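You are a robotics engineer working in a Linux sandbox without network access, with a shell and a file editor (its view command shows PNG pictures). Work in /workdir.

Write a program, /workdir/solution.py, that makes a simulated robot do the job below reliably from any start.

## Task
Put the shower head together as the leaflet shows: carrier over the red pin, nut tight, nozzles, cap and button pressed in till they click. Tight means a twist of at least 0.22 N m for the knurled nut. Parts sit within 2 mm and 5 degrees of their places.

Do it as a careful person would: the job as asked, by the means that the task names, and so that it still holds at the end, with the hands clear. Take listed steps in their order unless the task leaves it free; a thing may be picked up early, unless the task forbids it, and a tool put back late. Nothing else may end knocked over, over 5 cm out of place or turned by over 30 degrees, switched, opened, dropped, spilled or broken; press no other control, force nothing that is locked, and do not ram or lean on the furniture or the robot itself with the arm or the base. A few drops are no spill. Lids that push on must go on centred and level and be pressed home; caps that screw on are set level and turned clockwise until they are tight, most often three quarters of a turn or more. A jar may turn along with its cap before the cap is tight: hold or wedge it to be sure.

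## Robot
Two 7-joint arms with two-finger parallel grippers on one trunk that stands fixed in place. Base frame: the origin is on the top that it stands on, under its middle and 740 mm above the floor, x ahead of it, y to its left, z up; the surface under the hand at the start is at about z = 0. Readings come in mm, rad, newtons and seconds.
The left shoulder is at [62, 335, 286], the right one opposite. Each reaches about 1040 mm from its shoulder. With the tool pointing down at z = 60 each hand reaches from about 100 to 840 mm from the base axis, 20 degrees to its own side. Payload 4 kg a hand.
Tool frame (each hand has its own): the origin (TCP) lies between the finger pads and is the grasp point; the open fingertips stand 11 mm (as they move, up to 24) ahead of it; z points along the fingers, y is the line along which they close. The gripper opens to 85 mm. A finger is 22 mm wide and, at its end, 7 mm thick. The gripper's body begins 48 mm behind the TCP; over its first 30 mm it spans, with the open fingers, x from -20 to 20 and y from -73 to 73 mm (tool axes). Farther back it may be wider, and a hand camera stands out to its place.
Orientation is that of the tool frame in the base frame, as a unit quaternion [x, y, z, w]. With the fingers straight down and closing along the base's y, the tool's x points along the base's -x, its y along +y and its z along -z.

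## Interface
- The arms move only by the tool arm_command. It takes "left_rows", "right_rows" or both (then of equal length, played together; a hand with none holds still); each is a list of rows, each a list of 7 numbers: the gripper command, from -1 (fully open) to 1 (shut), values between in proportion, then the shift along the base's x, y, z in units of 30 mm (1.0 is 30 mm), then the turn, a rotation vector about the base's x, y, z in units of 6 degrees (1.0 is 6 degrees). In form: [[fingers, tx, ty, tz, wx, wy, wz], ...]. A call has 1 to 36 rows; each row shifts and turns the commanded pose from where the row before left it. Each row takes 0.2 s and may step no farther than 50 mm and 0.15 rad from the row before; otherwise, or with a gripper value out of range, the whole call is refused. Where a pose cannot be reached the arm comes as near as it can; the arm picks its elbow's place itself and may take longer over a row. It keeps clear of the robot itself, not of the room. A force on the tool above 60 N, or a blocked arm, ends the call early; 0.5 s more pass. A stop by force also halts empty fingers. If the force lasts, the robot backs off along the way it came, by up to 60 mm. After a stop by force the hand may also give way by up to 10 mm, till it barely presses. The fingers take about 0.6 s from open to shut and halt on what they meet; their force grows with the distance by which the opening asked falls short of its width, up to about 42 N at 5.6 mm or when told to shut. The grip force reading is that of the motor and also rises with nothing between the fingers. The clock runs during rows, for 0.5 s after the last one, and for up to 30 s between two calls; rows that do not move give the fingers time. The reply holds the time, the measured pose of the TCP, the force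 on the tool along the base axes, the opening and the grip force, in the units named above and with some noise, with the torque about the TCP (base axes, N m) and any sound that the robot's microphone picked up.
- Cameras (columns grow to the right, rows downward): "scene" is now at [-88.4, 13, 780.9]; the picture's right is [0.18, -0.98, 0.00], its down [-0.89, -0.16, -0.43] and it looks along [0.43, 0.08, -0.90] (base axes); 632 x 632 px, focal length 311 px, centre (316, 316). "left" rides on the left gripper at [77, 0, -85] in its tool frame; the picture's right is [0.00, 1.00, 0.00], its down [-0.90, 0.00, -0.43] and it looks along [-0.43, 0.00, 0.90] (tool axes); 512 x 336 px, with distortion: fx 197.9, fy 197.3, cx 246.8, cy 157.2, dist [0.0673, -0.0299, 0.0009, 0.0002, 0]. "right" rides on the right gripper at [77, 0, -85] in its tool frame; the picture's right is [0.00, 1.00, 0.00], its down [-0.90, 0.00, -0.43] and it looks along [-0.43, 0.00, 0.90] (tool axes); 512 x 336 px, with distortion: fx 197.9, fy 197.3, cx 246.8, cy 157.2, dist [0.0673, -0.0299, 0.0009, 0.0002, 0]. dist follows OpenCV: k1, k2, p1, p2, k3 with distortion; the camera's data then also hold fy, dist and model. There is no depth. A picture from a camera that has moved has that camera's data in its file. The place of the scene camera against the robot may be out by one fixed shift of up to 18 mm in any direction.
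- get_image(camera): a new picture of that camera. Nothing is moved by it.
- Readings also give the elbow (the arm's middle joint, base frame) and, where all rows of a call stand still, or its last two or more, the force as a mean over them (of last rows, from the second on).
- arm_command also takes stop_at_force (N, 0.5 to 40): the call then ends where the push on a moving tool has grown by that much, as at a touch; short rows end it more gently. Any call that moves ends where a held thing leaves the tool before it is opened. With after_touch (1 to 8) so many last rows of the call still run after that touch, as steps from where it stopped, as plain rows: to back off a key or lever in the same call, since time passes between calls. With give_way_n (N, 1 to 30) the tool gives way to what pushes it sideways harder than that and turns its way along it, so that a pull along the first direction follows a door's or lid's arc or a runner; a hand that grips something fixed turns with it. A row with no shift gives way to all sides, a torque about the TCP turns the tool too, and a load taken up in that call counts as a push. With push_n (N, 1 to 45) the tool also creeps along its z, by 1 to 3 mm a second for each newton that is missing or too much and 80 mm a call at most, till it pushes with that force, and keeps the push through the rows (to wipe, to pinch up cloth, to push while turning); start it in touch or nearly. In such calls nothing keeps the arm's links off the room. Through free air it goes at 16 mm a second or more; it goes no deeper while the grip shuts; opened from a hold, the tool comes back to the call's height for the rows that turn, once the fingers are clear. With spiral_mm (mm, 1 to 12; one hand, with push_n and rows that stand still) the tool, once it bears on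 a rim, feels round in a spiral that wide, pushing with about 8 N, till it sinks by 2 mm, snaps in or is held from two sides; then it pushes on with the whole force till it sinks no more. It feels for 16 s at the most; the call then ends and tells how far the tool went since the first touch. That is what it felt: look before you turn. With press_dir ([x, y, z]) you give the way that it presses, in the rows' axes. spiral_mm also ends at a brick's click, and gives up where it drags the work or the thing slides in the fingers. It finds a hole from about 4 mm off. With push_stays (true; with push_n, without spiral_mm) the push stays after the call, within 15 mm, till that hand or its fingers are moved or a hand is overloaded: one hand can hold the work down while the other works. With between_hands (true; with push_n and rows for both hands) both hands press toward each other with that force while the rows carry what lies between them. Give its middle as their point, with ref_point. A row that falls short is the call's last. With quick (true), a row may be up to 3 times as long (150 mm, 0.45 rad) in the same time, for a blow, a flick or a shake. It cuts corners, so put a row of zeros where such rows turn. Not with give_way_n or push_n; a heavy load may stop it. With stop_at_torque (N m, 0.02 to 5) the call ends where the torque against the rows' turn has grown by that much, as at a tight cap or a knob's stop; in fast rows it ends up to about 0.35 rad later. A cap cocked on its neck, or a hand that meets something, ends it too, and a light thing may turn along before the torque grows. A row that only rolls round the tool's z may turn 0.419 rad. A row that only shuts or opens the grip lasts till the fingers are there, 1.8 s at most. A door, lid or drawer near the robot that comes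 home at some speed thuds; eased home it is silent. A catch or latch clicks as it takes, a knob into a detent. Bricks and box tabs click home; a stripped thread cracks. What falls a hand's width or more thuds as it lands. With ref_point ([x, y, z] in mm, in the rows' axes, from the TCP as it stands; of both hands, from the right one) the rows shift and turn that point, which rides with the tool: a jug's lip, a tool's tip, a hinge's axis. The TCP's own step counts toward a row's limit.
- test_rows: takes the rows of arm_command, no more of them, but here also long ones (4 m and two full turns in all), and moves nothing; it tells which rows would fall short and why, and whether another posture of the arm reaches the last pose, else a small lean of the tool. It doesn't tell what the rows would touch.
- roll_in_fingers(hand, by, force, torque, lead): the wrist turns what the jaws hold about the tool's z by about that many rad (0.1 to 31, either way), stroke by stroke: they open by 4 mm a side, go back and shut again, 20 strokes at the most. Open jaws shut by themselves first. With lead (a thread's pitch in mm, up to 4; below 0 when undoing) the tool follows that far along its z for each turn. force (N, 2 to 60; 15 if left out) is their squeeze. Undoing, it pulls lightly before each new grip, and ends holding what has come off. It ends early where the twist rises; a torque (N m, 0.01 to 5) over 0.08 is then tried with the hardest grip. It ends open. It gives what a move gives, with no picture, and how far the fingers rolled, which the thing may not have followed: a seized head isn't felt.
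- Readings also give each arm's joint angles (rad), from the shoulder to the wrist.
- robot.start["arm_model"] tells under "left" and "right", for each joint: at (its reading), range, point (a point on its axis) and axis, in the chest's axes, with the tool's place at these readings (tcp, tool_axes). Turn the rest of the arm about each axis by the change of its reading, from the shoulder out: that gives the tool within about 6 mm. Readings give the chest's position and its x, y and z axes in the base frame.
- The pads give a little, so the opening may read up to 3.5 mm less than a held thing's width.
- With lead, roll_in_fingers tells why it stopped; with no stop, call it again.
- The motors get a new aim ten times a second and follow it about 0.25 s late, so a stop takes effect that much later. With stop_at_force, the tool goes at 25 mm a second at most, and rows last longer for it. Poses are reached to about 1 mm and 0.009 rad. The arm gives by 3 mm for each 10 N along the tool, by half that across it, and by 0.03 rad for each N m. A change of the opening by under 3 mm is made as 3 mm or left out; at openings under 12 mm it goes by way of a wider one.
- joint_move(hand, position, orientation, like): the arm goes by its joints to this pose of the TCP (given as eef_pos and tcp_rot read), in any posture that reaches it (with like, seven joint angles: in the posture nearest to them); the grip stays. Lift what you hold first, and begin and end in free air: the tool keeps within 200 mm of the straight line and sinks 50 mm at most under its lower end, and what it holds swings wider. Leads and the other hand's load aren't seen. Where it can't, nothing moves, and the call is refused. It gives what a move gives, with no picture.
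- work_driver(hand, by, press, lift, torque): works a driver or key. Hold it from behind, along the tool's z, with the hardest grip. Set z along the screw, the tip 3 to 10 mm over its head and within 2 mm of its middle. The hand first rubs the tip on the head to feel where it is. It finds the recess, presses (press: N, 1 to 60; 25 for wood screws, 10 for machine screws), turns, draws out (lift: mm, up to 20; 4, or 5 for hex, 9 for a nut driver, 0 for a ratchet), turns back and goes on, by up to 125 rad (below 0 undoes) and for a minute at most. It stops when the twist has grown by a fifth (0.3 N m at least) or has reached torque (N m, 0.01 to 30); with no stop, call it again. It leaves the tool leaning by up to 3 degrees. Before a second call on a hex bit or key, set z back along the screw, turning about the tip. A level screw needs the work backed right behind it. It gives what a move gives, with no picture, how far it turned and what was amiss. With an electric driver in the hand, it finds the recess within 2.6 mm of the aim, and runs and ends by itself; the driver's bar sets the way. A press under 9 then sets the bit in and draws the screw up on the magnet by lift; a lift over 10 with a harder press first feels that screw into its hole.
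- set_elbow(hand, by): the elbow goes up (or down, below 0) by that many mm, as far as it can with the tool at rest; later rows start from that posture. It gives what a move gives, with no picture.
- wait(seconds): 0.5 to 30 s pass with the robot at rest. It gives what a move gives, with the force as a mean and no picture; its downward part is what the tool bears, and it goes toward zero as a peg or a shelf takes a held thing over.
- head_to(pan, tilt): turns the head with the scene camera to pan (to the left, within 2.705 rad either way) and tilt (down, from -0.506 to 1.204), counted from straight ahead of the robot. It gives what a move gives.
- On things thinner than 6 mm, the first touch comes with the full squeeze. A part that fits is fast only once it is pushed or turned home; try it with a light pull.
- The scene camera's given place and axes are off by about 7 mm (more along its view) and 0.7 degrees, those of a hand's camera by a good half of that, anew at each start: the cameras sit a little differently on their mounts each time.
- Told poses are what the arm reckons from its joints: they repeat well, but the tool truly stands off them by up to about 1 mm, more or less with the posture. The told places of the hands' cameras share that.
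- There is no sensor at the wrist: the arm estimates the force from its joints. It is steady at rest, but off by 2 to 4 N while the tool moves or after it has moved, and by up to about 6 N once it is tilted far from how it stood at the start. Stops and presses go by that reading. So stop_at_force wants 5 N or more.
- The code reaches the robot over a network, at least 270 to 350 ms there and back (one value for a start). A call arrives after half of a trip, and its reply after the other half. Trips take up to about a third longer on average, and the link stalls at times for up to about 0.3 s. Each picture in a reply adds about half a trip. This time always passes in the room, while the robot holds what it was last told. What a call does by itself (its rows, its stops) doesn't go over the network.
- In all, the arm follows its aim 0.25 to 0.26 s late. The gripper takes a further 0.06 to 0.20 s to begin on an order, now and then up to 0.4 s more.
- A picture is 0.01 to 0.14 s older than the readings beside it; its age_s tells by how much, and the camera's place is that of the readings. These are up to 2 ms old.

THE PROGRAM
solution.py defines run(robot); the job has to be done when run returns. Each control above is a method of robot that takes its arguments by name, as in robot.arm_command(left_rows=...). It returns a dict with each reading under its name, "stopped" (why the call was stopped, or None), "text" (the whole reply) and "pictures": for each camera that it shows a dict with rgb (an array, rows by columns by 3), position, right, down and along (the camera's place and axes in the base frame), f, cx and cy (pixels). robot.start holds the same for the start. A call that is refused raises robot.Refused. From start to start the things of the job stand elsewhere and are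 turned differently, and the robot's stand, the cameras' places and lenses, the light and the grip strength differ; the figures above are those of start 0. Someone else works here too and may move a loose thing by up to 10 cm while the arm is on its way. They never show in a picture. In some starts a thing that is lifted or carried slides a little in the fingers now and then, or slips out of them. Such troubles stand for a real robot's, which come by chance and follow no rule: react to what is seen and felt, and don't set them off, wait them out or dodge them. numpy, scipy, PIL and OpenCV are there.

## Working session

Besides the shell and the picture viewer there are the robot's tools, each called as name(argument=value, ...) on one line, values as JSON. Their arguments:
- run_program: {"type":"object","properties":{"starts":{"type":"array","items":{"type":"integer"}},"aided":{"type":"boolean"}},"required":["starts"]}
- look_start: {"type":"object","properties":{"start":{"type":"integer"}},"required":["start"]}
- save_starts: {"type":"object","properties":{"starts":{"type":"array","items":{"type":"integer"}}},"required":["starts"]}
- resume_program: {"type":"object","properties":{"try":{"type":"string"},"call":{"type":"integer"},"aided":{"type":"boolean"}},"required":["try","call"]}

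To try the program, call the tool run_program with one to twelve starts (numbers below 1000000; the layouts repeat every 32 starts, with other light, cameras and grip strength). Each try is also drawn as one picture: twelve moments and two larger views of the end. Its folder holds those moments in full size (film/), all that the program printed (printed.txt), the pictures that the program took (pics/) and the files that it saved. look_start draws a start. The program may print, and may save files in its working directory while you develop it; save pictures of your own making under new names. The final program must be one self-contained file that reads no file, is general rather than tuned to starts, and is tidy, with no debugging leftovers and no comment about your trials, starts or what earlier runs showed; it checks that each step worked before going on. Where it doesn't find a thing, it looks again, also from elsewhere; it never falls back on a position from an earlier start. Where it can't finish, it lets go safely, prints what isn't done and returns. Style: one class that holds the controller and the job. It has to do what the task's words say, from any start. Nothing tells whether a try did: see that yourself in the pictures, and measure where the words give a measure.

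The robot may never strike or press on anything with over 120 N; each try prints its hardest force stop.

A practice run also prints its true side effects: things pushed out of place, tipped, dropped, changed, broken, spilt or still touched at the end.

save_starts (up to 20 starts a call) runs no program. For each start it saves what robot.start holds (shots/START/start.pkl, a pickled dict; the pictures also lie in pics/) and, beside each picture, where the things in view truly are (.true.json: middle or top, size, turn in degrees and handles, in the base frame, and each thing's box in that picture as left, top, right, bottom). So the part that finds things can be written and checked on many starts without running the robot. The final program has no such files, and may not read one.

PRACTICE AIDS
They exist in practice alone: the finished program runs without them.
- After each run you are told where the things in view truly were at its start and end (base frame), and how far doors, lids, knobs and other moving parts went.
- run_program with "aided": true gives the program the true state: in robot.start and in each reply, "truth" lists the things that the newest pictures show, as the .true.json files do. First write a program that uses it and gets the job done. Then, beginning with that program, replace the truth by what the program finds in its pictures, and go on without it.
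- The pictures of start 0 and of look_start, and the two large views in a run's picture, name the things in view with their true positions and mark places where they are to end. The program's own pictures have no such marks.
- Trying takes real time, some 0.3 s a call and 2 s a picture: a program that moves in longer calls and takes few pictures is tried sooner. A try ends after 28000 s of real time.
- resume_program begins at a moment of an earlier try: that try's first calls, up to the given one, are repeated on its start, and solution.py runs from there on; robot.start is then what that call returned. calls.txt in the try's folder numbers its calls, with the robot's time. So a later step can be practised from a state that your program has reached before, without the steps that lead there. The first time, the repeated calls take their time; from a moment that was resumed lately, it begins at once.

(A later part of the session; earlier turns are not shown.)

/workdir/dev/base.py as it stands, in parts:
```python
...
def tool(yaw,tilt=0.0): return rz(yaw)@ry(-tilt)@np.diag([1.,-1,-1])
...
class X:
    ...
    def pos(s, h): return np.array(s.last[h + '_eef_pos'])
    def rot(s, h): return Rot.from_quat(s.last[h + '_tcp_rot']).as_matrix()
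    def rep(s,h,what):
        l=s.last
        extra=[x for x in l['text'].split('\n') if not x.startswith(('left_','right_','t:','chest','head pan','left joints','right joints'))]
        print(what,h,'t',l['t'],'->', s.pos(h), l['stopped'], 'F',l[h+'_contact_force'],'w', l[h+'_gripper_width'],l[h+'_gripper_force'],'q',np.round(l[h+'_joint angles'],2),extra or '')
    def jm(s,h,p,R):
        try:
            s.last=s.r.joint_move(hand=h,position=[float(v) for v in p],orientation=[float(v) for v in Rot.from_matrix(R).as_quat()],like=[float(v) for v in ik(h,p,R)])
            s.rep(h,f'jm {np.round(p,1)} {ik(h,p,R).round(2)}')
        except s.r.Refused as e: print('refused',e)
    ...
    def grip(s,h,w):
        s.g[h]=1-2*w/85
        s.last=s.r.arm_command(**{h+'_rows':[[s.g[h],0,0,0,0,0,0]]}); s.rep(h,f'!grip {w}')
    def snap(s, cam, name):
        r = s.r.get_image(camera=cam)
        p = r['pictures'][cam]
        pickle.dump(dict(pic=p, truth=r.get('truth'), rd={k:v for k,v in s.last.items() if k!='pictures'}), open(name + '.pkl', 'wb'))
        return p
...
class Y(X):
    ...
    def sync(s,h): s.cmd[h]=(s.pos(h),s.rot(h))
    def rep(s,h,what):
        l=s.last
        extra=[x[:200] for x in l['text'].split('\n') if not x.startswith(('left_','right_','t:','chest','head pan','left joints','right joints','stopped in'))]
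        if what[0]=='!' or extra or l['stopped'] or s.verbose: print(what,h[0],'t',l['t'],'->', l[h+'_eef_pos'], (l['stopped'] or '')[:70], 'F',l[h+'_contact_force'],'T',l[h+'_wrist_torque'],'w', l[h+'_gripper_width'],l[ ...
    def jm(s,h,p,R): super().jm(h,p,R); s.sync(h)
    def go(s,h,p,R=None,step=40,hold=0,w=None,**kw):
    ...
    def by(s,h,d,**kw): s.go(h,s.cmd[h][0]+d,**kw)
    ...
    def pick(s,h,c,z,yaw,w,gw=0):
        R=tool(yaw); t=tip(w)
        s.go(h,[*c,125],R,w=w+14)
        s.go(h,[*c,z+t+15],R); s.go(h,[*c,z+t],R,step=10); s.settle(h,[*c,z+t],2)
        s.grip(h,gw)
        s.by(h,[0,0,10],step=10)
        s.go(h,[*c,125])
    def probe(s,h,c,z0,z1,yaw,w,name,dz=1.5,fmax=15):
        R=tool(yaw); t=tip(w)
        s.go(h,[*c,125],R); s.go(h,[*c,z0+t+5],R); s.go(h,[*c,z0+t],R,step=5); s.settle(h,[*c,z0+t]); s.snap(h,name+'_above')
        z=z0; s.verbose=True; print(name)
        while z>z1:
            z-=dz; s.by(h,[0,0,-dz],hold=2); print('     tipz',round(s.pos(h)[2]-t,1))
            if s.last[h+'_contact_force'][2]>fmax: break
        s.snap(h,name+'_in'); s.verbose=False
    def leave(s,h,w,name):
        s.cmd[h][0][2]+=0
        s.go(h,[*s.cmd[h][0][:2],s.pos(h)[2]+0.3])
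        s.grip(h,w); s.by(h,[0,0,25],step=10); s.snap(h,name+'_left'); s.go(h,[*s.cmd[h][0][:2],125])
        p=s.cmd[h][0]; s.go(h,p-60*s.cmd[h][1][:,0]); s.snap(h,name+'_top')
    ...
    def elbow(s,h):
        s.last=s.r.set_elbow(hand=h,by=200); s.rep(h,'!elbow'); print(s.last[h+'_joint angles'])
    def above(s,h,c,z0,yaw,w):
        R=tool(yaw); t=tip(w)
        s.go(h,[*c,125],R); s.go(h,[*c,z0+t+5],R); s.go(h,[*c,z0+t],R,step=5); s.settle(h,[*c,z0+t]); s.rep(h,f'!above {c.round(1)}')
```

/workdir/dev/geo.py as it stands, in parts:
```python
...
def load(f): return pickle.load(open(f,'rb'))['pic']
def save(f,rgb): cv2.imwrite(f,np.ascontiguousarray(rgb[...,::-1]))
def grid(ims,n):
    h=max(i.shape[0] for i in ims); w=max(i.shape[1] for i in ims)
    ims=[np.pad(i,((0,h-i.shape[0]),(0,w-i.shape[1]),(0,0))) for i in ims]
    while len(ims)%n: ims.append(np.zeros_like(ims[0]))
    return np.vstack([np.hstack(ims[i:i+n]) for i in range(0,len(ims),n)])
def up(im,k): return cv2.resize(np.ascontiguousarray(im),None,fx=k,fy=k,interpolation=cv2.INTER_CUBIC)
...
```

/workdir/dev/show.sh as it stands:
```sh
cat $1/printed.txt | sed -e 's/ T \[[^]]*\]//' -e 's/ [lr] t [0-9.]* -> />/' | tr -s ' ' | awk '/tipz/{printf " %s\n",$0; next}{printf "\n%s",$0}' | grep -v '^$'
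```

resume_program(try="008_start0", call=257, aided=true)

```text
start 0: the program ran to its end; ended at 603 s after 166 calls; force stops 1, the hardest at 63 N; side effects: hs nut is still touched; picture: runs/009_start0/film.png
truly, at the start (base frame, mm): water filter middle [384.0, -270.0, 10.0], turned -49.0 degrees; flow limiter middle [270.0, -103.0, 7.0], turned 26.0 degrees; sealing ring middle [440.0, 237.0, 15.0], turned -98.0 degrees; nozzle carrier middle [249.0, 245.0, 11.0], turned -66.0 degrees; spray face middle [470.0, 471.0, 14.0], turned 128.0 degrees; rain nozzle middle [243.0, -210.0, 9.0], turned -140.0 degrees; jet nozzle middle [319.0, -226.0, 9.0], turned -35.0 degrees; rain nozzle middle [173.0, -164.0, 9.0], turned -17.0 degrees; jet nozzle middle [440.0, -53.0, 9.0], turned 141.0 degrees; rain nozzle middle [144.0, -272.0, 9.0], turned -161.0 degrees; jet nozzle middle [263.0, -314.0, 9.0], turned -26.0 degrees; knurled nut middle [323.0, -137.0, 6.0], turned -74.0 degrees; trim cap middle [499.0, -74.0, 7.0], turned 164.0 degrees; mode button middle [149.0, 92.0, 8.0], turned 76.0 degrees; leaflet middle [674.0, -58.0, 133.0], turned -82.0 degrees; ring rest middle [440.0, 237.0, 6.0], turned -98.0 degrees
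truly, at the end (base frame, mm): nozzle carrier middle [315.0, 49.0, 57.0], turned -92.0 degrees; spray face middle [315.0, 50.0, 54.0], turned 148.0 degrees; rain nozzle middle [350.0, 68.0, 58.0], turned -42.0 degrees; jet nozzle middle [316.0, 89.0, 58.0], turned -40.0 degrees; rain nozzle middle [281.0, 70.0, 58.0], turned 20.0 degrees; jet nozzle middle [349.0, 28.0, 58.0], turned 141.0 degrees; rain nozzle middle [154.0, -269.0, 9.0], turned -162.0 degrees; jet nozzle middle [280.0, 30.0, 58.0], turned 71.0 degrees; knurled nut middle [315.0, 50.0, 78.0], turned -74.0 degrees; trim cap middle [499.0, -74.0, 7.0], turned 164.0 degrees; mode button middle [149.0, 92.0, 8.0], turned 76.0 degrees; ring rest middle [440.0, 238.0, 6.0], turned -98.0 degrees; leaflet middle [674.0, -58.0, 133.0], turned -82.0 degrees
322.8 -137.2   26.3] l t 581.8 -> [323.6, -136.9, 26.6]  F [1.1, 1.4, 0.6] T [-0.22, 0.13, 0.22] w 50.1 0.2 ['stops so far: 1, the hardest at 63 N']
go [ 322.4 -137.3   26. ] l t 582.8 -> [322.4, -137.1, 26.5]  F [1.1, 1.4, -0.5] T [-0.22, 0.11, 0.23] w 50.1 0.0 ['stops so far: 1, the hardest at 63 N']
!grip 0 l t 584.7 -> [322.6, -137.2, 26.8]  F [-0.5, 1.9, -1.0] T [-0.28, -0.08, 0.21] w 34.8 41.9 ['stops so far: 1, the hardest at 63 N']
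go [ 322.4 -137.3   36. ] l t 585.9 -> [322.5, -137.3, 36.6]  F [0.5, -0.7, -0.8] T [0.12, 0.38, -0.07] w 34.8 41.7 ['stops so far: 1, the hardest at 63 N']
go [ 323.2 -137.   125. ] l t 587.3 -> [323.8, -136.6, 126.0]  F [0.4, -0.5, -0.1] T [0.12, 0.0, -0.03] w 34.8 41.5 ['stops so far: 1, the hardest at 63 N']
go [315.   49.5 125. ] l t 589.3 -> [315.4, 50.1, 125.4]  F [0.9, -3.0, 0.7] T [0.53, 0.23, -0.07] w 34.8 41.6 ['stops so far: 1, the hardest at 63 N']
go [315.   49.5 108.3] l t 590.3 -> [315.8, 49.3, 108.8]  F [-1.0, 0.5, 1.6] T [-0.11, 0.02, 0.33] w 34.8 41.9 ['stops so far: 1, the hardest at 63 N']
go [315.   49.5 103.3] l t 591.4 -> [316.1, 49.1, 103.8]  F [0.1, -0.3, 0.4] T [0.14, 0.19, 0.2] w 34.8 41.6 ['stops so far: 1, the hardest at 63 N']
go [313.9  49.9 102.8] l t 592.4 -> [314.4, 50.1, 103.3]  F [1.7, 0.0, -1.5] T [0.06, 0.2, 0.18] w 34.8 41.2 ['stops so far: 1, the hardest at 63 N']
go [314.5  49.3 102.8] l t 593.4 -> [315.2, 48.9, 103.3]  F [0.5, 1.6, -1.8] T [-0.4, 0.0, 0.08] w 34.8 42.2 ['stops so far: 1, the hardest at 63 N']
go [314.3  49.9 102.8] l t 594.4 -> [314.8, 50.2, 103.2]  F [1.3, -0.1, -2.1] T [-0.02, 0.16, 0.17] w 34.8 42.2 ['stops so far: 1, the hardest at 63 N']
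nut
go [314.3  49.9 101.3] l t 596.3 -> [315.2, 50.1, 101.8]  F [0.5, 0.8, -0.4] T [-0.06, -0.07, 0.21] w 34.8 41.2 ['stops so far: 1, the hardest at 63 N']
     tipz 78.5
go [314.3  49.9  99.8] l t 597.7 -> [315.1, 50.0, 100.8]  F [1.4, 1.1, 1.0] T [-0.17, 0.15, 0.09] w 34.8 41.8 ['stops so far: 1, the hardest at 63 N']
     tipz 77.5
go [314.3  49.9  98.3] l t 599.1 -> [315.0, 49.8, 98.5]  F [-0.2, -0.6, 1.5] T [-0.03, -0.01, 0.09] w 34.8 41.6 ['stops so far: 1, the hardest at 63 N']
     tipz 75.2
go [314.3  49.9  96.8] l t 600.6 -> [315.0, 49.8, 98.5]  F [-0.3, 0.0, 3.8] T [-0.01, 0.0, 0.04] w 34.8 41.6 ['stops so far: 1, the hardest at 63 N']
     tipz 75.2
go [314.3  49.9  95.3] l t 602.0 -> [315.0, 49.7, 98.5]  F [-1.1, 1.1, 8.6] T [0.0, 0.04, 0.03] w 34.8 41.4 ['stops so far: 1, the hardest at 63 N']
     tipz 75.2
```

```bash
cd /workdir; tail -1 runs/009_start0/calls.txt; sed -i 's/, .stops so far[^]]*\]/]/; s/\[.stops so far[^]]*\]//' runs/009_start0/printed.txt; sh dev/show.sh runs/009_start0 | cut -c1-250 | grep -n -E 'spiral|stopped|reach|tipz|grip 0|heard|elbow|^\[' | cut -c1-230| head -44; sed -i "s/'stopped in'))\]/'stopped in','stops so'))]/" dev/base.py; python3 -c "
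import sys; sys.path.insert(0,'dev')
from geo import *
ims=[load(f'runs/009_start0/{n}.pkl')['rgb'][::-1,::-1][80:300,130:400] for n in 'n3 face_above face_in face_top nut_above nut_in'.split()]
save('v/a.png',grid([up(i,1.6) for i in ims],3))
"
```

```text
423 602.3 s get_image
1:!grip 0>[242.8, -209.5, 31.8] F [1.2, 0.0, 0.9] w 22.0 40.9 
3:!spiral>[350.5, 68.6, 80.6] stopped in row 2 (left hand): it sank and bears again, or is held from F [3.1, 1.9, 2.1] w 22.0 41.7 ['the left tool went since the first touch: [0.3, 0.8, -3.6]', 'heard: snap']
5:!elbow>[299.3, -0.4, 134.4] F [-0.4, 0.5, 0.5] w 27.2 0.0 ['left hand out of reach, approached as far as the arm can: row 1']
6:[1.203, 0.461, 0.367, 1.908, -0.229, 0.81, -1.239]
7:!grip 0>[173.3, -163.7, 32.5] F [1.3, -1.8, 0.9] w 21.6 41.6 
9:!spiral>[279.1, 69.0, 82.0] stopped in row 2 (left hand): it sank and bears again, or is held from F [-0.2, 1.3, 2.9] w 21.6 42.3 ['the left tool went since the first touch: [-2.3, -0.8, -0.7]', 'heard: snap']
11:!elbow>[300.0, 0.0, 134.2] F [0.7, 2.2, -0.8] w 27.2 0.1 ['left hand out of reach, approached as far as the arm can: row 1']
12:[1.011, 0.452, 0.075, 1.895, -0.016, 0.798, -0.41]
13:go [ 144.3 -272. 125. ]>[154.2, -253.5, 125.4] F [1.8, 1.7, -1.3] w 36.4 0.0 ["left hand out of reach, approached as far as the arm can: row 8 (row 8: the arm would meet the robot's body; short by 22.0 mm and 0.052 rad)"]
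14:go [ 135.6 -288.6 25.3]>[153.2, -255.3, 39.5] F [-1.2, 0.0, 12.2] w 37.2 1.6 ['left hand out of reach, approached as far as the arm can: row 1 (row 1: the arm would meet the other arm; short by 20.0 mm and 0.0 rad)']
15:go [ 126.7 -305.3 18.2]>[153.2, -255.3, 39.5] F [-1.1, 0.0, 12.2] w 37.2 1.5 ['left hand out of reach, approached as far as the arm can: row 1 (row 1: the arm would meet the other arm; short by 20.0 mm and 0.0 rad)']
16:!grip 0>[152.3, -256.9, 41.1] F [-2.3, 1.6, 11.3] w 0.0 32.2 
17:go [ 126.7 -305.3 28.2]>[155.2, -253.2, 42.0] stopped in row 1 (left hand): the held thing left the tool; the comman F [0.0, -0.7, -1.6] w 0.0 32.5 
18:go [ 144.3 -272. 125. ]>[153.3, -256.8, 59.6] F [0.8, -0.2, 0.8] w 0.0 32.7 ["left hand out of reach, approached as far as the arm can: row 1 (row 1: the arm would meet the robot's body; short by 11.0 mm and 0.0 rad)"]
19:go [300. 0. 135.]>[291.5, -20.0, 71.4] stopped in row 8 (left hand): the force on the tool passed its limit a F [-0.1, -3.1, -1.0] w 0.0 32.5 
27:!spiral>[310.5, 8.8, 78.9] F [4.4, -3.4, 7.5] w 0.0 32.5 ['the left tool went since the first touch: [-3.4, -0.4, -3.8]']
34:!elbow>[298.1, 2.6, 130.8] F [-0.8, -0.1, -1.8] w 26.8 0.0 ['left hand out of reach, approached as far as the arm can: row 1']
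35:[0.712, 0.483, -0.319, 1.894, 0.211, 0.805, 0.424]
41:!grip 0>[263.6, -314.2, 32.9] F [0.5, 1.7, -1.1] w 17.9 41.5 
52:!spiral>[278.2, 30.0, 81.8] stopped in row 2 (left hand): it sank and bears again, or is held from F [4.0, -0.7, 2.0] w 17.9 41.9 ['the left tool went since the first touch: [-1.7, -0.5, -1.1]', 'heard: snap']
59:!elbow>[299.1, 0.4, 135.0] F [-1.0, -0.7, 0.5] w 23.7 0.0 ['left hand out of reach, approached as far as the arm can: row 1']
60:[1.126, 0.44, 0.234, 1.929, -0.119, 0.764, -1.358]
67:!grip 0>[471.0, 471.0, 43.7] F [0.1, -1.1, 2.9] w 36.0 41.5 
78:go [314.7 49.1 112. ]>[315.3, 49.5, 112.2] F [0.5, 1.1, 0.1] w 36.0 41.7   tipz 88.8
79:go [314.7 49.1 109. ]>[315.4, 49.4, 109.1] F [0.8, 0.3, 1.3] w 36.0 41.7   tipz 85.7
80:go [314.7 49.1 106. ]>[315.2, 49.2, 106.7] F [0.7, -0.9, 0.7] w 36.0 41.6   tipz 83.3
81:go [314.7 49.1 103. ]>[315.2, 49.1, 103.4] F [1.9, -0.3, 0.0] w 36.0 42.0   tipz 80.0
82:go [314.7 49.1 100. ]>[314.5, 49.5, 100.4] F [1.0, 0.0, 0.5] w 36.0 42.0   tipz 77.0
83:go [314.7 49.1 97. ]>[314.8, 49.1, 97.4] F [-0.2, 0.0, 0.0] w 36.0 42.2   tipz 74.0
84:go [314.7 49.1 94. ]>[315.1, 49.1, 94.3] F [1.4, -0.1, -0.5] w 36.0 41.5   tipz 70.9
85:go [314.7 49.1 91. ]>[314.9, 49.0, 91.3] F [-0.7, 1.8, 2.1] w 36.0 42.1   tipz 67.9
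86:go [314.7 49.1 88. ]>[315.1, 49.0, 88.2] F [1.4, 0.0, -0.6] w 36.0 41.4   tipz 64.8
87:go [314.7 49.1 85. ]>[315.1, 49.2, 85.4] F [2.3, 0.0, 1.0] w 36.0 41.8   tipz 62.0
88:go [314.7 49.1 82. ]>[315.3, 48.8, 83.6] F [0.8, -2.3, 4.5] w 36.0 41.6   tipz 60.2
89:go [314.7 49.1 79. ]>[315.7, 48.4, 83.5] F [-0.4, 2.0, 10.4] w 36.0 41.7   tipz 60.1
100:!grip 0>[322.6, -137.2, 26.8] F [-0.5, 1.9, -1.0] w 34.8 41.9 
110:go [314.3 49.9 101.3]>[315.2, 50.1, 101.8] F [0.5, 0.8, -0.4] w 34.8 41.2   tipz 78.5
111:go [314.3 49.9 99.8]>[315.1, 50.0, 100.8] F [1.4, 1.1, 1.0] w 34.8 41.8   tipz 77.5
112:go [314.3 49.9 98.3]>[315.0, 49.8, 98.5] F [-0.2, -0.6, 1.5] w 34.8 41.6   tipz 75.2
113:go [314.3 49.9 96.8]>[315.0, 49.8, 98.5] F [-0.3, 0.0, 3.8] w 34.8 41.6   tipz 75.2
114:go [314.3 49.9 95.3]>[315.0, 49.7, 98.5] F [-1.1, 1.1, 8.6] w 34.8 41.4   tipz 75.2
```

View /workdir/v/a.png

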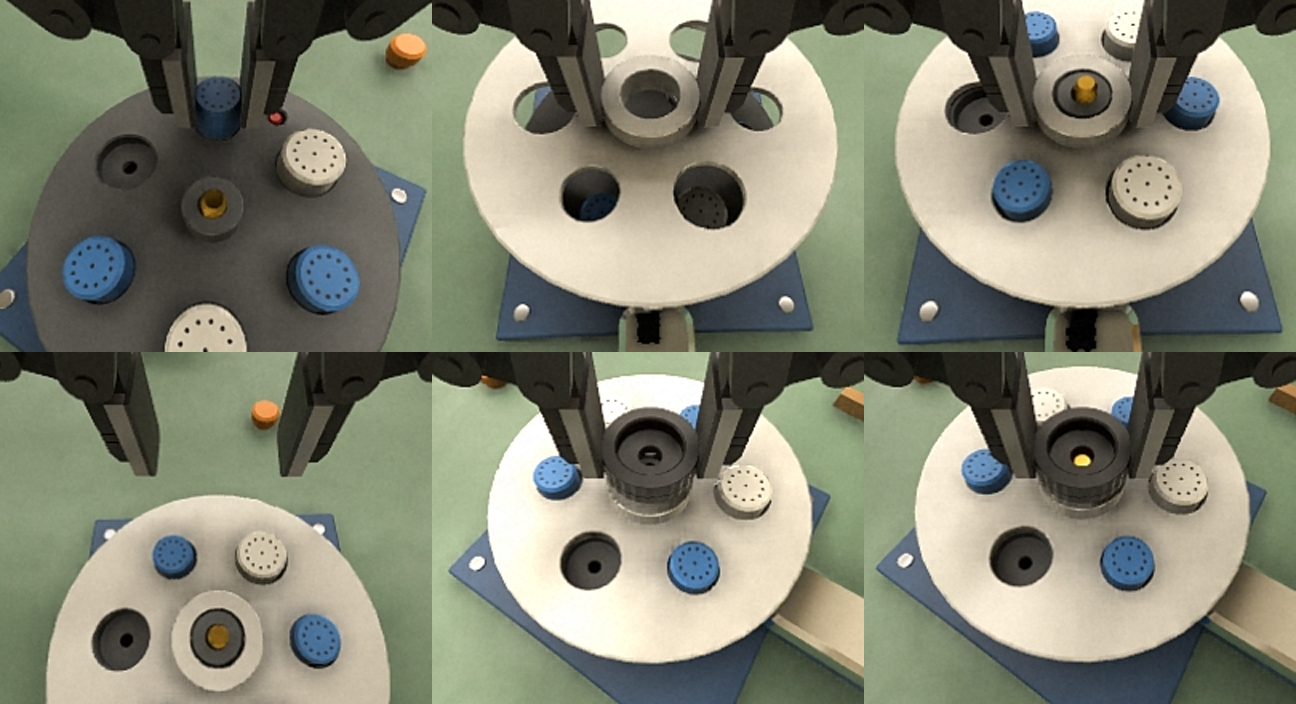

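```bash
cd /workdir; cat dev/base.py > solution.py; cat >> solution.py <<'EOF'
def run(robot):
    x = Y(robot); h='left'; x.g[h]=1
    B=np.array([315.0,49.7])
    for k in range(8):
        x.last=robot.roll_in_fingers(hand=h,by=3.14,force=30,torque=0.3,lead=1.25); x.sync(h); x.rep(h,'!roll'); print(x.last[h+'_joint angles'], [k for k in x.last if not k.startswith(('left','right'))])
        x.snap(h,f'roll{k}')
        t=robot.get_image(camera='scene').get('truth'); print([ (a['centre'],a['yaw'],a['foot_top_z']) for a in t if 'nut' in a['name']])
        if x.last['stopped']: print(x.last['stopped']); break
EOF
```

```text
(no output)
```

resume_program(try="009_start0", call=423, aided=true)

```text
start 0: the program ran to its end; ended at 624 s after 3 calls; force stops 1, the hardest at 61 N; side effects: hs nut is still touched; picture: runs/010_start0/film.png
truly, at the start (base frame, mm): water filter middle [384.0, -270.0, 10.0], turned -49.0 degrees; flow limiter middle [270.0, -103.0, 7.0], turned 26.0 degrees; sealing ring middle [440.0, 237.0, 15.0], turned -98.0 degrees; nozzle carrier middle [249.0, 245.0, 11.0], turned -66.0 degrees; spray face middle [470.0, 471.0, 14.0], turned 128.0 degrees; rain nozzle middle [243.0, -210.0, 9.0], turned -140.0 degrees; jet nozzle middle [319.0, -226.0, 9.0], turned -35.0 degrees; rain nozzle middle [173.0, -164.0, 9.0], turned -17.0 degrees; jet nozzle middle [440.0, -53.0, 9.0], turned 141.0 degrees; rain nozzle middle [144.0, -272.0, 9.0], turned -161.0 degrees; jet nozzle middle [263.0, -314.0, 9.0], turned -26.0 degrees; knurled nut middle [323.0, -137.0, 6.0], turned -74.0 degrees; trim cap middle [499.0, -74.0, 7.0], turned 164.0 degrees; mode button middle [149.0, 92.0, 8.0], turned 76.0 degrees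; leaflet middle [674.0, -58.0, 133.0], turned -82.0 degrees; ring rest middle [440.0, 237.0, 6.0], turned -98.0 degrees
truly, at the end (base frame, mm): sealing ring middle [315.0, 50.0, 43.0], turned -98.0 degrees; nozzle carrier middle [316.0, 49.0, 57.0], turned -90.0 degrees; spray face middle [471.0, 476.0, 14.0], turned 128.0 degrees; rain nozzle middle [350.0, 69.0, 58.0], turned -42.0 degrees; jet nozzle middle [316.0, 89.0, 58.0], turned -39.0 degrees; rain nozzle middle [281.0, 70.0, 58.0], turned 22.0 degrees; jet nozzle middle [350.0, 29.0, 58.0], turned 143.0 degrees; rain nozzle middle [148.0, -272.0, 9.0], turned -162.0 degrees; jet nozzle middle [282.0, 30.0, 60.0], turned 93.0 degrees; knurled nut middle [299.0, 45.0, 78.0], turned -56.0 degrees; trim cap middle [499.0, -74.0, 7.0], turned 164.0 degrees; mode button middle [149.0, 92.0, 8.0], turned 76.0 degrees; ring rest middle [440.0, 238.0, 6.0], turned -98.0 degrees; leaflet middle [674.0, -58.0, 133.0], turned -82.0 degrees
!roll l t 623.3 -> [316.8, 45.9, 108.7] the grip shut on nothing F [1.3, -0.9, 1.1] T [0.15, 0.3, 0.11] w 0.0 30.1 ['fingers rolled: 0.0', 'strokes: 0', 'stopped: the grip shut on nothing']
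[0.672, 0.483, -0.227, 1.981, 0.169, 0.714, 0.007] ['stopped', 'text', 't', 'chest position', 'chest axes', 'head pan, tilt', 'stops so far', 'fingers rolled', 'strokes', 'truth', 'pictures']
[([299.0, 45.0, 78.0], -56.0, [70.0, 85.0])]
the grip shut on nothing
```

```bash
cd /workdir; cat dev/base.py > solution.py; cat >> solution.py <<'EOF'
def run(robot):
    x = Y(robot)
    x.jm('left',[150,650,330],tool(1.3))
    h='right'; B=np.array([313.43,50.61]); ya=np.radians(0.16)
    x.jm('right',[300,0,200],tool(1.0))
    x.pick(h,[248.4,245.7],11,np.radians(24.24),19)
    x.above(h,B,87,ya,19); x.by(h,[0,0,-32],step=3,stop_at_force=10); x.leave(h,28,'car')
    x.go('right',[330,-100,200]); x.jm('right',[150,-650,330],tool(-1.3))
    h='left'; B=np.array([314.8,49.7])
    x.jm(h,[450,300,160],tool(0.3))
    x.pick(h,[470.1,471],21,np.radians(-22),35.4)
    x.above(h,B,92,ya,35.4); x.by(h,[0,0,-35],step=3,stop_at_force=10); x.leave(h,45,'face')
    x.pick(h,[323.2,-137],3,-1,36)
    x.elbow(h)
    x.above(h,B,79,-1,36); x.by(h,[0,0,-8],step=1,stop_at_force=7)
    for k in range(8):
        x.last=robot.roll_in_fingers(hand=h,by=3.14,force=30,torque=0.3,lead=1.25); x.sync(h); x.rep(h,'!roll'); print(x.last[h+'_joint angles'])
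        x.snap(h,f'roll{k}')
        t=robot.get_image(camera='scene').get('truth'); print([ (a['centre'],a['yaw'],a['foot_top_z']) for a in t if 'nut' in a['name'] or 'face' in a['name']])
        if x.last['stopped']: print(x.last['stopped']); break
EOF
```

```text
(no output)
```

run_program(starts=[0], aided=true)

```text
start 0: the program ran to its end; ended at 239 s after 85 calls; force stops 0; side effects: none; picture: runs/011_start0/film.png
truly, at the start (base frame, mm): water filter middle [384.0, -270.0, 10.0], turned -49.0 degrees; flow limiter middle [270.0, -103.0, 7.0], turned 26.0 degrees; sealing ring middle [440.0, 237.0, 15.0], turned -98.0 degrees; nozzle carrier middle [249.0, 245.0, 11.0], turned -66.0 degrees; spray face middle [470.0, 471.0, 14.0], turned 128.0 degrees; rain nozzle middle [243.0, -210.0, 9.0], turned -140.0 degrees; jet nozzle middle [319.0, -226.0, 9.0], turned -35.0 degrees; rain nozzle middle [173.0, -164.0, 9.0], turned -17.0 degrees; jet nozzle middle [440.0, -53.0, 9.0], turned 141.0 degrees; rain nozzle middle [144.0, -272.0, 9.0], turned -161.0 degrees; jet nozzle middle [263.0, -314.0, 9.0], turned -26.0 degrees; knurled nut middle [323.0, -137.0, 6.0], turned -74.0 degrees; trim cap middle [499.0, -74.0, 7.0], turned 164.0 degrees; mode button middle [149.0, 92.0, 8.0], turned 76.0 degrees; leaflet middle [674.0, -58.0, 133.0], turned -82.0 degrees; ring rest middle [440.0, 237.0, 6.0], turned -98.0 degrees
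truly, at the end (base frame, mm): water filter middle [384.0, -270.0, 10.0], turned -49.0 degrees; flow limiter middle [270.0, -103.0, 7.0], turned 26.0 degrees; sealing ring middle [440.0, 237.0, 15.0], turned -98.0 degrees; nozzle carrier middle [315.0, 49.0, 57.0], turned -90.0 degrees; spray face middle [315.0, 50.0, 54.0], turned 150.0 degrees; rain nozzle middle [243.0, -210.0, 9.0], turned -140.0 degrees; jet nozzle middle [319.0, -226.0, 9.0], turned -35.0 degrees; rain nozzle middle [173.0, -164.0, 9.0], turned -17.0 degrees; jet nozzle middle [440.0, -53.0, 9.0], turned 141.0 degrees; rain nozzle middle [144.0, -272.0, 9.0], turned -161.0 degrees; jet nozzle middle [263.0, -314.0, 9.0], turned -26.0 degrees; knurled nut middle [315.0, 50.0, 74.0], turned -81.0 degrees; trim cap middle [499.0, -74.0, 7.0], turned 164.0 degrees; mode button middle [149.0, 92.0, 8.0], turned 76.0 degrees; ring rest middle [440.0, 237.0, 6.0], turned -98.0 degrees; leaflet middle [674.0, -58.0, 133.0], turned -82.0 degrees
0.14, 0.23, -0.06] w 34.8 42.2 ['left hand out of reach, approached as far as the arm can: row 1']
[0.991, 0.709, -0.103, 1.442, 0.073, 0.995, -0.115]
!above [314.8  49.7] l t 107.0 -> [315.5, 49.2, 102.6]  F [0.7, 0.4, -0.6] T [0.07, 0.28, 0.02] w 34.8 42.1 
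go [315.   48.8  93.8] l t 108.9 -> [315.0, 49.5, 99.0] stopped in row 5 (left hand): the force on the tool changed by as much F [1.5, 0.4, 2.3] T [0.01, 0.4, 0.15] w 34.8 42.1 
!roll l t 118.2 -> [315.1, 50.2, 98.4]  F [1.9, 0.2, 1.4] T [-0.06, 0.57, 0.11] w 52.0 0.1 ['fingers rolled: 3.142', 'strokes: 2']
[0.133, 0.752, -1.054, 2.004, 0.841, 0.909, 2.489]
[([315.0, 50.0, 54.0], 150.0, [40.0, 68.0]), ([315.0, 50.0, 77.0], 106.0, [71.0, 83.0])]
!roll l t 138.3 -> [315.3, 49.8, 98.1]  F [-0.2, 1.2, 0.6] T [-0.17, 0.08, 0.17] w 52.0 0.0 ['fingers rolled: 3.142', 'strokes: 2']
[0.124, 0.771, -1.086, 2.005, 0.876, 0.932, 2.452]
[([315.0, 50.0, 54.0], 150.0, [40.0, 68.0]), ([315.0, 50.0, 76.0], -73.0, [71.0, 82.0])]
!roll l t 158.5 -> [315.1, 50.2, 97.3]  F [0.8, 1.5, 0.7] T [-0.22, 0.16, 0.05] w 52.0 0.1 ['fingers rolled: 3.142', 'strokes: 2']
[0.113, 0.785, -1.098, 2.0, 0.878, 0.941, 2.461]
[([315.0, 50.0, 54.0], 150.0, [40.0, 68.0]), ([315.0, 50.0, 76.0], 107.0, [70.0, 81.0])]
!roll l t 178.4 -> [315.3, 49.8, 97.1]  F [0.6, 0.0, 0.3] T [0.09, 0.13, -0.07] w 52.0 0.1 ['fingers rolled: 3.142', 'strokes: 2']
[0.119, 0.789, -1.098, 1.997, 0.881, 0.951, 2.452]
[([315.0, 50.0, 54.0], 150.0, [40.0, 68.0]), ([315.0, 50.0, 75.0], -72.0, [69.0, 81.0])]
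!roll l t 198.4 -> [315.4, 50.2, 96.3]  F [2.4, 1.1, -0.3] T [-0.07, 0.26, -0.08] w 52.0 0.0 ['fingers rolled: 3.142', 'strokes: 2']
[0.115, 0.792, -1.103, 2.0, 0.887, 0.948, 2.45]
[([315.0, 50.0, 54.0], 150.0, [40.0, 68.0]), ([315.0, 50.0, 74.0], 108.0, [69.0, 80.0])]
!roll l t 218.3 -> [315.7, 49.8, 96.2]  F [1.1, 2.5, -1.9] T [-0.46, 0.23, 0.11] w 52.0 0.1 ['fingers rolled: 3.142', 'strokes: 2']
[0.117, 0.798, -1.105, 1.993, 0.887, 0.958, 2.459]
[([315.0, 50.0, 54.0], 150.0, [40.0, 68.0]), ([315.0, 50.0, 74.0], -73.0, [68.0, 80.0])]
!roll l t 238.0 -> [315.7, 49.8, 96.0] the twist at the wrist rose to the torque asked for F [2.5, 1.2, 0.6] T [-0.07, 0.32, 0.1] w 52.0 0.0 ['fingers rolled: 0.017', 'strokes: 2', 'stopped: the twist at the wrist rose to the torque asked for']
[0.112, 0.813, -1.129, 1.993, 0.909, 0.979, 2.555]
[([315.0, 50.0, 54.0], 150.0, [40.0, 68.0]), ([315.0, 50.0, 74.0], -81.0, [68.0, 80.0])]
the twist at the wrist rose to the torque asked for
```

```bash
cd /workdir; cat dev/base.py > solution.py; cat >> solution.py <<'EOF'
def run(robot):
    x = Y(robot); h='left'; x.g[h]=1-2*52/85; B=np.array([314.9,49.7])
    def tr(*n):
        t=robot.get_image(camera='scene').get('truth'); print([ (a['name'],a['centre'],a['yaw'],a['foot_top_z']) for a in t if any(k in a['name'] for k in n)])
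    tr('nut')
    x.go(h,x.pos(h),tool(-1)); x.elbow(h); x.sync(h); x.grip(h,0)
    x.verbose=True
    for k in range(7):
        x.go(h,x.cmd[h][0],tool(-1-0.02*(k+1)),hold=2); print('yaw',round(np.arctan2(*x.rot(h)[1::-1,0]),3))
    x.verbose=False
    x.go(h,x.cmd[h][0],tool(np.arctan2(*x.rot(h)[1::-1,0])+0.02),hold=2); x.rep(h,'!relaxed')
    x.leave(h,50,'nut'); tr('nut','face')
    x.pick(h,[499.2,-74],7,-1,30); x.snap(h,'cap_held')
    x.go(h,[400,0,135])
    x.probe(h,B,89,66,-1,30,'cap',dz=2,fmax=28); x.leave(h,38,'cap'); tr('cap')
    x.go(h,[200,92,135])
    x.pick(h,[149.4,91.8],7.5,-1,21)
    x.probe(h,B+[119,0.3],47,20,0,21,'but',dz=2,fmax=28); x.leave(h,30,'but'); tr('button')
EOF
```

```text
(no output)
```

resume_program(try="011_start0", call=85, aided=true)

```text
start 0: the program ran to its end; ended at 357 s after 91 calls; force stops 0; side effects: none; picture: runs/012_start0/film.png
truly, at the start (base frame, mm): water filter middle [384.0, -270.0, 10.0], turned -49.0 degrees; flow limiter middle [270.0, -103.0, 7.0], turned 26.0 degrees; sealing ring middle [440.0, 237.0, 15.0], turned -98.0 degrees; nozzle carrier middle [249.0, 245.0, 11.0], turned -66.0 degrees; spray face middle [470.0, 471.0, 14.0], turned 128.0 degrees; rain nozzle middle [243.0, -210.0, 9.0], turned -140.0 degrees; jet nozzle middle [319.0, -226.0, 9.0], turned -35.0 degrees; rain nozzle middle [173.0, -164.0, 9.0], turned -17.0 degrees; jet nozzle middle [440.0, -53.0, 9.0], turned 141.0 degrees; rain nozzle middle [144.0, -272.0, 9.0], turned -161.0 degrees; jet nozzle middle [263.0, -314.0, 9.0], turned -26.0 degrees; knurled nut middle [323.0, -137.0, 6.0], turned -74.0 degrees; trim cap middle [499.0, -74.0, 7.0], turned 164.0 degrees; mode button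 middle [149.0, 92.0, 8.0], turned 76.0 degrees; leaflet middle [674.0, -58.0, 133.0], turned -82.0 degrees; ring rest middle [440.0, 237.0, 6.0], turned -98.0 degrees
truly, at the end (base frame, mm): water filter middle [384.0, -270.0, 10.0], turned -49.0 degrees; flow limiter middle [270.0, -103.0, 7.0], turned 26.0 degrees; sealing ring middle [440.0, 237.0, 15.0], turned -98.0 degrees; nozzle carrier middle [316.0, 50.0, 57.0], turned -91.0 degrees; spray face middle [316.0, 50.0, 54.0], turned 138.0 degrees; rain nozzle middle [243.0, -210.0, 9.0], turned -140.0 degrees; jet nozzle middle [319.0, -226.0, 9.0], turned -35.0 degrees; rain nozzle middle [173.0, -164.0, 9.0], turned -17.0 degrees; jet nozzle middle [316.0, 51.0, 82.0], turned 116.0 degrees; rain nozzle middle [144.0, -272.0, 9.0], turned -161.0 degrees; jet nozzle middle [263.0, -314.0, 9.0], turned -26.0 degrees; knurled nut middle [315.0, 50.0, 74.0], turned 20.0 degrees; trim cap middle [499.0, -74.0, 7.0], turned 164.0 degrees; mode button middle [402.0, -36.0, 8.0], turned -15.0 degrees; ring rest middle [440.0, 237.0, 6.0], turned -98.0 degrees; leaflet middle [674.0, -58.0, 133.0], turned -82.0 degrees
1.0, 17.5] T [-0.32, 0.62, 0.21] w 17.6 41.7 
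     tipz 80.6
go [474.2  -0.8  95.3] l t 301.7 -> [314.6, 48.7, 104.5]  F [0.8, 2.1, 22.1] T [-0.31, 0.69, 0.2] w 17.6 41.7 
     tipz 80.6
go [474.2  -0.8  93.3] l t 303.1 -> [314.7, 48.7, 104.4]  F [0.4, 2.7, 26.5] T [-0.3, 0.7, 0.22] w 17.6 41.7 
     tipz 80.5
go [474.2  -0.8  91.3] l t 304.5 -> [314.8, 48.7, 104.4]  F [0.1, 4.0, 31.2] T [-0.31, 0.74, 0.23] w 17.6 42.1 
     tipz 80.5
!grip 38 l t 307.2 -> [314.5, 49.9, 104.6]  F [-0.5, -1.1, 0.6] T [0.09, 0.08, 0.03] w 38.4 0.1 
[('trim cap', [499.0, -74.0, 7.0], 164.0, [0.0, 14.0])]
go [149.4  91.8  47. ] l t 317.0 -> [-9.8, 140.8, 82.2]  F [0.8, 0.0, 2.3] T [0.05, 0.29, -0.15] w 35.2 0.1 ['left hand out of reach, approached as far as the arm can: row 2 (row 2: joint 4 at its end (1 is at the shoulder); short by 36.0 mm and 0.0 rad)']
go [149.4  91.8  32. ] l t 318.2 -> [-10.5, 139.3, 75.5]  F [1.3, 1.1, 1.7] T [0.01, 0.22, 0.04] w 35.2 0.1 ['left hand out of reach, approached as far as the arm can: row 2 (row 2: joint 4 at its end (1 is at the shoulder); short by 8.0 mm and 0.0 rad)']
!grip 0 l t 323.9 -> [151.2, 92.1, 33.6]  F [3.4, -1.0, 4.2] T [0.18, -0.02, 0.14] w 17.2 41.6 
but
go [593.1   2.9  25.7] l t 337.6 -> [433.9, 50.2, 70.9]  F [-0.7, 1.1, 3.8] T [0.02, 0.04, -0.06] w 14.8 41.1 
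     tipz 46.4
go [593.1   2.9  23.7] l t 339.0 -> [433.4, 49.7, 70.5]  F [-1.9, 1.0, 7.2] T [0.04, 0.02, -0.05] w 14.8 41.8 
     tipz 46.0
go [593.1   2.9  21.7] l t 340.4 -> [433.3, 49.8, 70.2]  F [-3.4, 0.8, 11.6] T [0.01, 0.03, -0.03] w 14.8 41.9 
     tipz 45.7
go [593.1   2.9  19.7] l t 341.8 -> [431.9, 49.3, 68.7]  F [-5.8, 2.3, 13.5] T [0.24, 0.33, -0.1] w 14.8 41.3 
     tipz 44.2
go [593.1   2.9  17.7] l t 343.2 -> [431.5, 49.6, 68.3]  F [-6.1, 2.8, 16.2] T [0.35, 0.27, -0.09] w 14.8 41.8 
     tipz 43.8
go [593.1   2.9  15.7] l t 344.7 -> [431.2, 50.1, 68.2]  F [-8.6, 3.7, 20.8] T [0.37, 0.28, -0.1] w 14.8 41.7 
     tipz 43.7
go [593.1   2.9  13.7] l t 346.1 -> [430.4, 51.1, 66.6]  F [-9.9, 5.8, 22.7] T [0.47, 0.34, -0.1] w 14.8 42.1 
     tipz 42.1
go [593.1   2.9  11.7] l t 347.5 -> [430.3, 51.2, 66.5]  F [-9.7, 5.8, 25.6] T [0.44, 0.32, -0.1] w 14.8 41.9 
     tipz 42.0
go [593.1   2.9   9.7] l t 348.9 -> [430.3, 51.2, 66.4]  F [-10.4, 6.4, 29.6] T [0.48, 0.31, -0.08] w 14.8 42.0 
     tipz 41.9
!grip 30 l t 352.0 -> [434.0, 50.2, 110.7]  F [0.9, 0.5, -1.1] T [-0.18, 0.38, 0.05] w 29.6 0.1 
[('mode button', [402.0, -36.0, 8.0], -15.0, [-1.0, 17.0])]
```

```bash
cd /workdir; d=$(ls -d runs/* | tail -1); head -22 $d/printed.txt | cut -c1-150; sh dev/show.sh $d | cut -c1-180 | tail -n +21; python3 -c "
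import sys; sys.path.insert(0,'dev')
from geo import *
ims=[load(f'$d/{n}.pkl')['rgb'][::-1,::-1][90:260,170:360] for n in 'cap_held cap_above cap_in cap_left cap_top but_above but_in but_left'.split()]
save('v/a.png',grid([up(i,1.8) for i in ims],4))
"
```

```text
[('knurled nut', [315.0, 50.0, 74.0], -81.0, [68.0, 80.0])]
go [315.4  49.6  96.1] l t 242.4 -> [314.6, 49.6, 96.0]  F [-2.0, 0.6, 0.9] T [0.07, -0.48, 0.14] w 52.0 0.0 ['left hand out of reach, approached as f
!elbow l t 243.5 -> [314.4, 49.5, 96.3]  F [-1.9, 0.6, 0.9] T [0.06, -0.47, 0.15] w 52.0 0.1 ['left hand out of reach, approached as far as the arm ca
[0.175, 1.651, -2.053, 2.0, 1.428, 2.049, 3.058]
!grip 0 l t 244.9 -> [314.9, 49.2, 96.4]  F [1.8, 0.3, 0.3] T [-0.22, -0.22, 0.15] w 35.2 41.9 
go [314.4  49.5  96.3] l t 245.9 -> [314.9, 49.2, 96.4]  F [7.3, -1.8, 0.5] T [-0.15, -0.06, -0.07] w 35.2 41.9 ['left hand out of reach, approached a
yaw 1.027
go [314.4  49.5  96.3] l t 247.4 -> [314.7, 49.4, 96.2]  F [12.9, -4.6, 0.6] T [-0.12, 0.04, -0.07] w 35.2 41.9 
yaw 1.013
go [314.4  49.5  96.3] l t 248.8 -> [314.7, 49.4, 96.1]  F [13.0, -4.7, 0.6] T [-0.12, 0.02, -0.12] w 35.2 42.2 
yaw 1.012
go [314.4  49.5  96.3] l t 250.2 -> [314.7, 49.6, 96.0]  F [19.3, -6.4, 1.0] T [0.06, 0.3, 0.16] w 35.2 41.9 
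yaw 1.006
go [314.4  49.5  96.3] l t 251.6 -> [314.7, 49.6, 96.0]  F [19.7, -6.4, 1.0] T [0.1, 0.33, 0.13] w 35.2 42.2 
yaw 1.003
go [314.4  49.5  96.3] l t 253.0 -> [314.5, 49.6, 95.9]  F [26.3, -9.7, -1.2] T [0.03, 0.17, 0.24] w 35.2 40.9 
yaw 0.997
go [314.4  49.5  96.3] l t 254.4 -> [314.5, 49.6, 95.8]  F [25.7, -9.5, -1.2] T [0.02, 0.06, 0.22] w 35.2 41.8 
yaw 0.995
!relaxed l t 258.9 -> [315.1, 49.7, 96.5]  F [19.8, -3.8, 1.1] T [-0.28, -0.4, 0.08] w 34.8 42.3 
!grip 50 l t 261.7 -> [315.1, 49.7, 96.5]  F [-1.1, 1.9, 1.0] T [-0.44, 0.03, 0.14] w 50.1 0.0 
[('spray face', [315.0, 50.0, 54.0], 150.0, [40.0, 68.0]), ('knurled nut', [315.0, 50.0, 74.0], 44.0, [69.0, 80.0])]
!grip 50>[315.1, 49.7, 96.5] F [-1.1, 1.9, 1.0] w 50.1 0.0 
[('spray face', [315.0, 50.0, 54.0], 150.0, [40.0, 68.0]), ('knurled nut', [315.0, 50.0, 74.0], 44.0, [69.0, 80.0])]
go [499.2 -74. 125. ]>[442.1, -56.7, 125.1] F [-0.1, 1.0, 1.2] w 43.9 0.1 ['left hand out of reach, approached as far as the arm can: row 12 (row 12: joint 7 at its end (1 is at th
go [555.2 -91.6 31. ]>[447.2, -57.5, 30.9] F [-0.3, 0.2, -1.4] w 43.9 0.0 ['left hand out of reach, approached as far as the arm can: row 1 (row 1: joint 7 at its end (1 is at the 
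go [ 607.2 -108.1 31. ]>[448.6, -57.5, 30.8] F [-1.0, -0.2, -1.0] w 43.9 0.1 ['left hand out of reach, approached as far as the arm can: row 1 (row 1: joint 7 at its end (1 is at t
!grip 0>[448.4, -57.7, 30.8] F [-1.0, -0.1, -1.0] w 17.6 41.8 
cap
go [474.2 -0.8 111.3]>[314.7, 49.3, 111.5] F [-0.4, 1.7, 0.0] w 17.6 41.9   tipz 87.6
go [474.2 -0.8 109.3]>[314.6, 49.1, 109.9] F [0.1, -0.2, 1.9] w 17.6 41.6   tipz 86.0
go [474.2 -0.8 107.3]>[314.6, 48.7, 109.4] F [0.1, -1.8, 5.1] w 17.6 41.4   tipz 85.5
go [474.2 -0.8 105.3]>[314.5, 48.5, 105.5] F [3.3, -3.7, 3.1] w 17.6 41.8   tipz 81.6
go [474.2 -0.8 103.3]>[314.6, 48.7, 104.6] F [0.5, -2.1, 4.3] w 17.6 41.5   tipz 80.7
go [474.2 -0.8 101.3]>[314.6, 48.7, 104.6] F [1.8, -1.0, 8.3] w 17.6 42.0   tipz 80.7
go [474.2 -0.8 99.3]>[314.6, 48.7, 104.5] F [1.5, 0.0, 12.9] w 17.6 42.1   tipz 80.6
go [474.2 -0.8 97.3]>[314.6, 48.7, 104.5] F [1.1, 1.0, 17.5] w 17.6 41.7   tipz 80.6
go [474.2 -0.8 95.3]>[314.6, 48.7, 104.5] F [0.8, 2.1, 22.1] w 17.6 41.7   tipz 80.6
go [474.2 -0.8 93.3]>[314.7, 48.7, 104.4] F [0.4, 2.7, 26.5] w 17.6 41.7   tipz 80.5
go [474.2 -0.8 91.3]>[314.8, 48.7, 104.4] F [0.1, 4.0, 31.2] w 17.6 42.1   tipz 80.5
!grip 38>[314.5, 49.9, 104.6] F [-0.5, -1.1, 0.6] w 38.4 0.1 
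[('trim cap', [499.0, -74.0, 7.0], 164.0, [0.0, 14.0])]
go [149.4 91.8 47. ]>[-9.8, 140.8, 82.2] F [0.8, 0.0, 2.3] w 35.2 0.1 ['left hand out of reach, approached as far as the arm can: row 2 (row 2: joint 4 at its end (1 is at the shou
go [149.4 91.8 32. ]>[-10.5, 139.3, 75.5] F [1.3, 1.1, 1.7] w 35.2 0.1 ['left hand out of reach, approached as far as the arm can: row 2 (row 2: joint 4 at its end (1 is at the sho
!grip 0>[151.2, 92.1, 33.6] F [3.4, -1.0, 4.2] w 17.2 41.6 
but
go [593.1 2.9 25.7]>[433.9, 50.2, 70.9] F [-0.7, 1.1, 3.8] w 14.8 41.1   tipz 46.4
go [593.1 2.9 23.7]>[433.4, 49.7, 70.5] F [-1.9, 1.0, 7.2] w 14.8 41.8   tipz 46.0
go [593.1 2.9 21.7]>[433.3, 49.8, 70.2] F [-3.4, 0.8, 11.6] w 14.8 41.9   tipz 45.7
go [593.1 2.9 19.7]>[431.9, 49.3, 68.7] F [-5.8, 2.3, 13.5] w 14.8 41.3   tipz 44.2
go [593.1 2.9 17.7]>[431.5, 49.6, 68.3] F [-6.1, 2.8, 16.2] w 14.8 41.8   tipz 43.8
go [593.1 2.9 15.7]>[431.2, 50.1, 68.2] F [-8.6, 3.7, 20.8] w 14.8 41.7   tipz 43.7
go [593.1 2.9 13.7]>[430.4, 51.1, 66.6] F [-9.9, 5.8, 22.7] w 14.8 42.1   tipz 42.1
go [593.1 2.9 11.7]>[430.3, 51.2, 66.5] F [-9.7, 5.8, 25.6] w 14.8 41.9   tipz 42.0
go [593.1 2.9 9.7]>[430.3, 51.2, 66.4] F [-10.4, 6.4, 29.6] w 14.8 42.0   tipz 41.9
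!grip 30>[434.0, 50.2, 110.7] F [0.9, 0.5, -1.1] w 29.6 0.1 
[('mode button', [402.0, -36.0, 8.0], -15.0, [-1.0, 17.0])]
```

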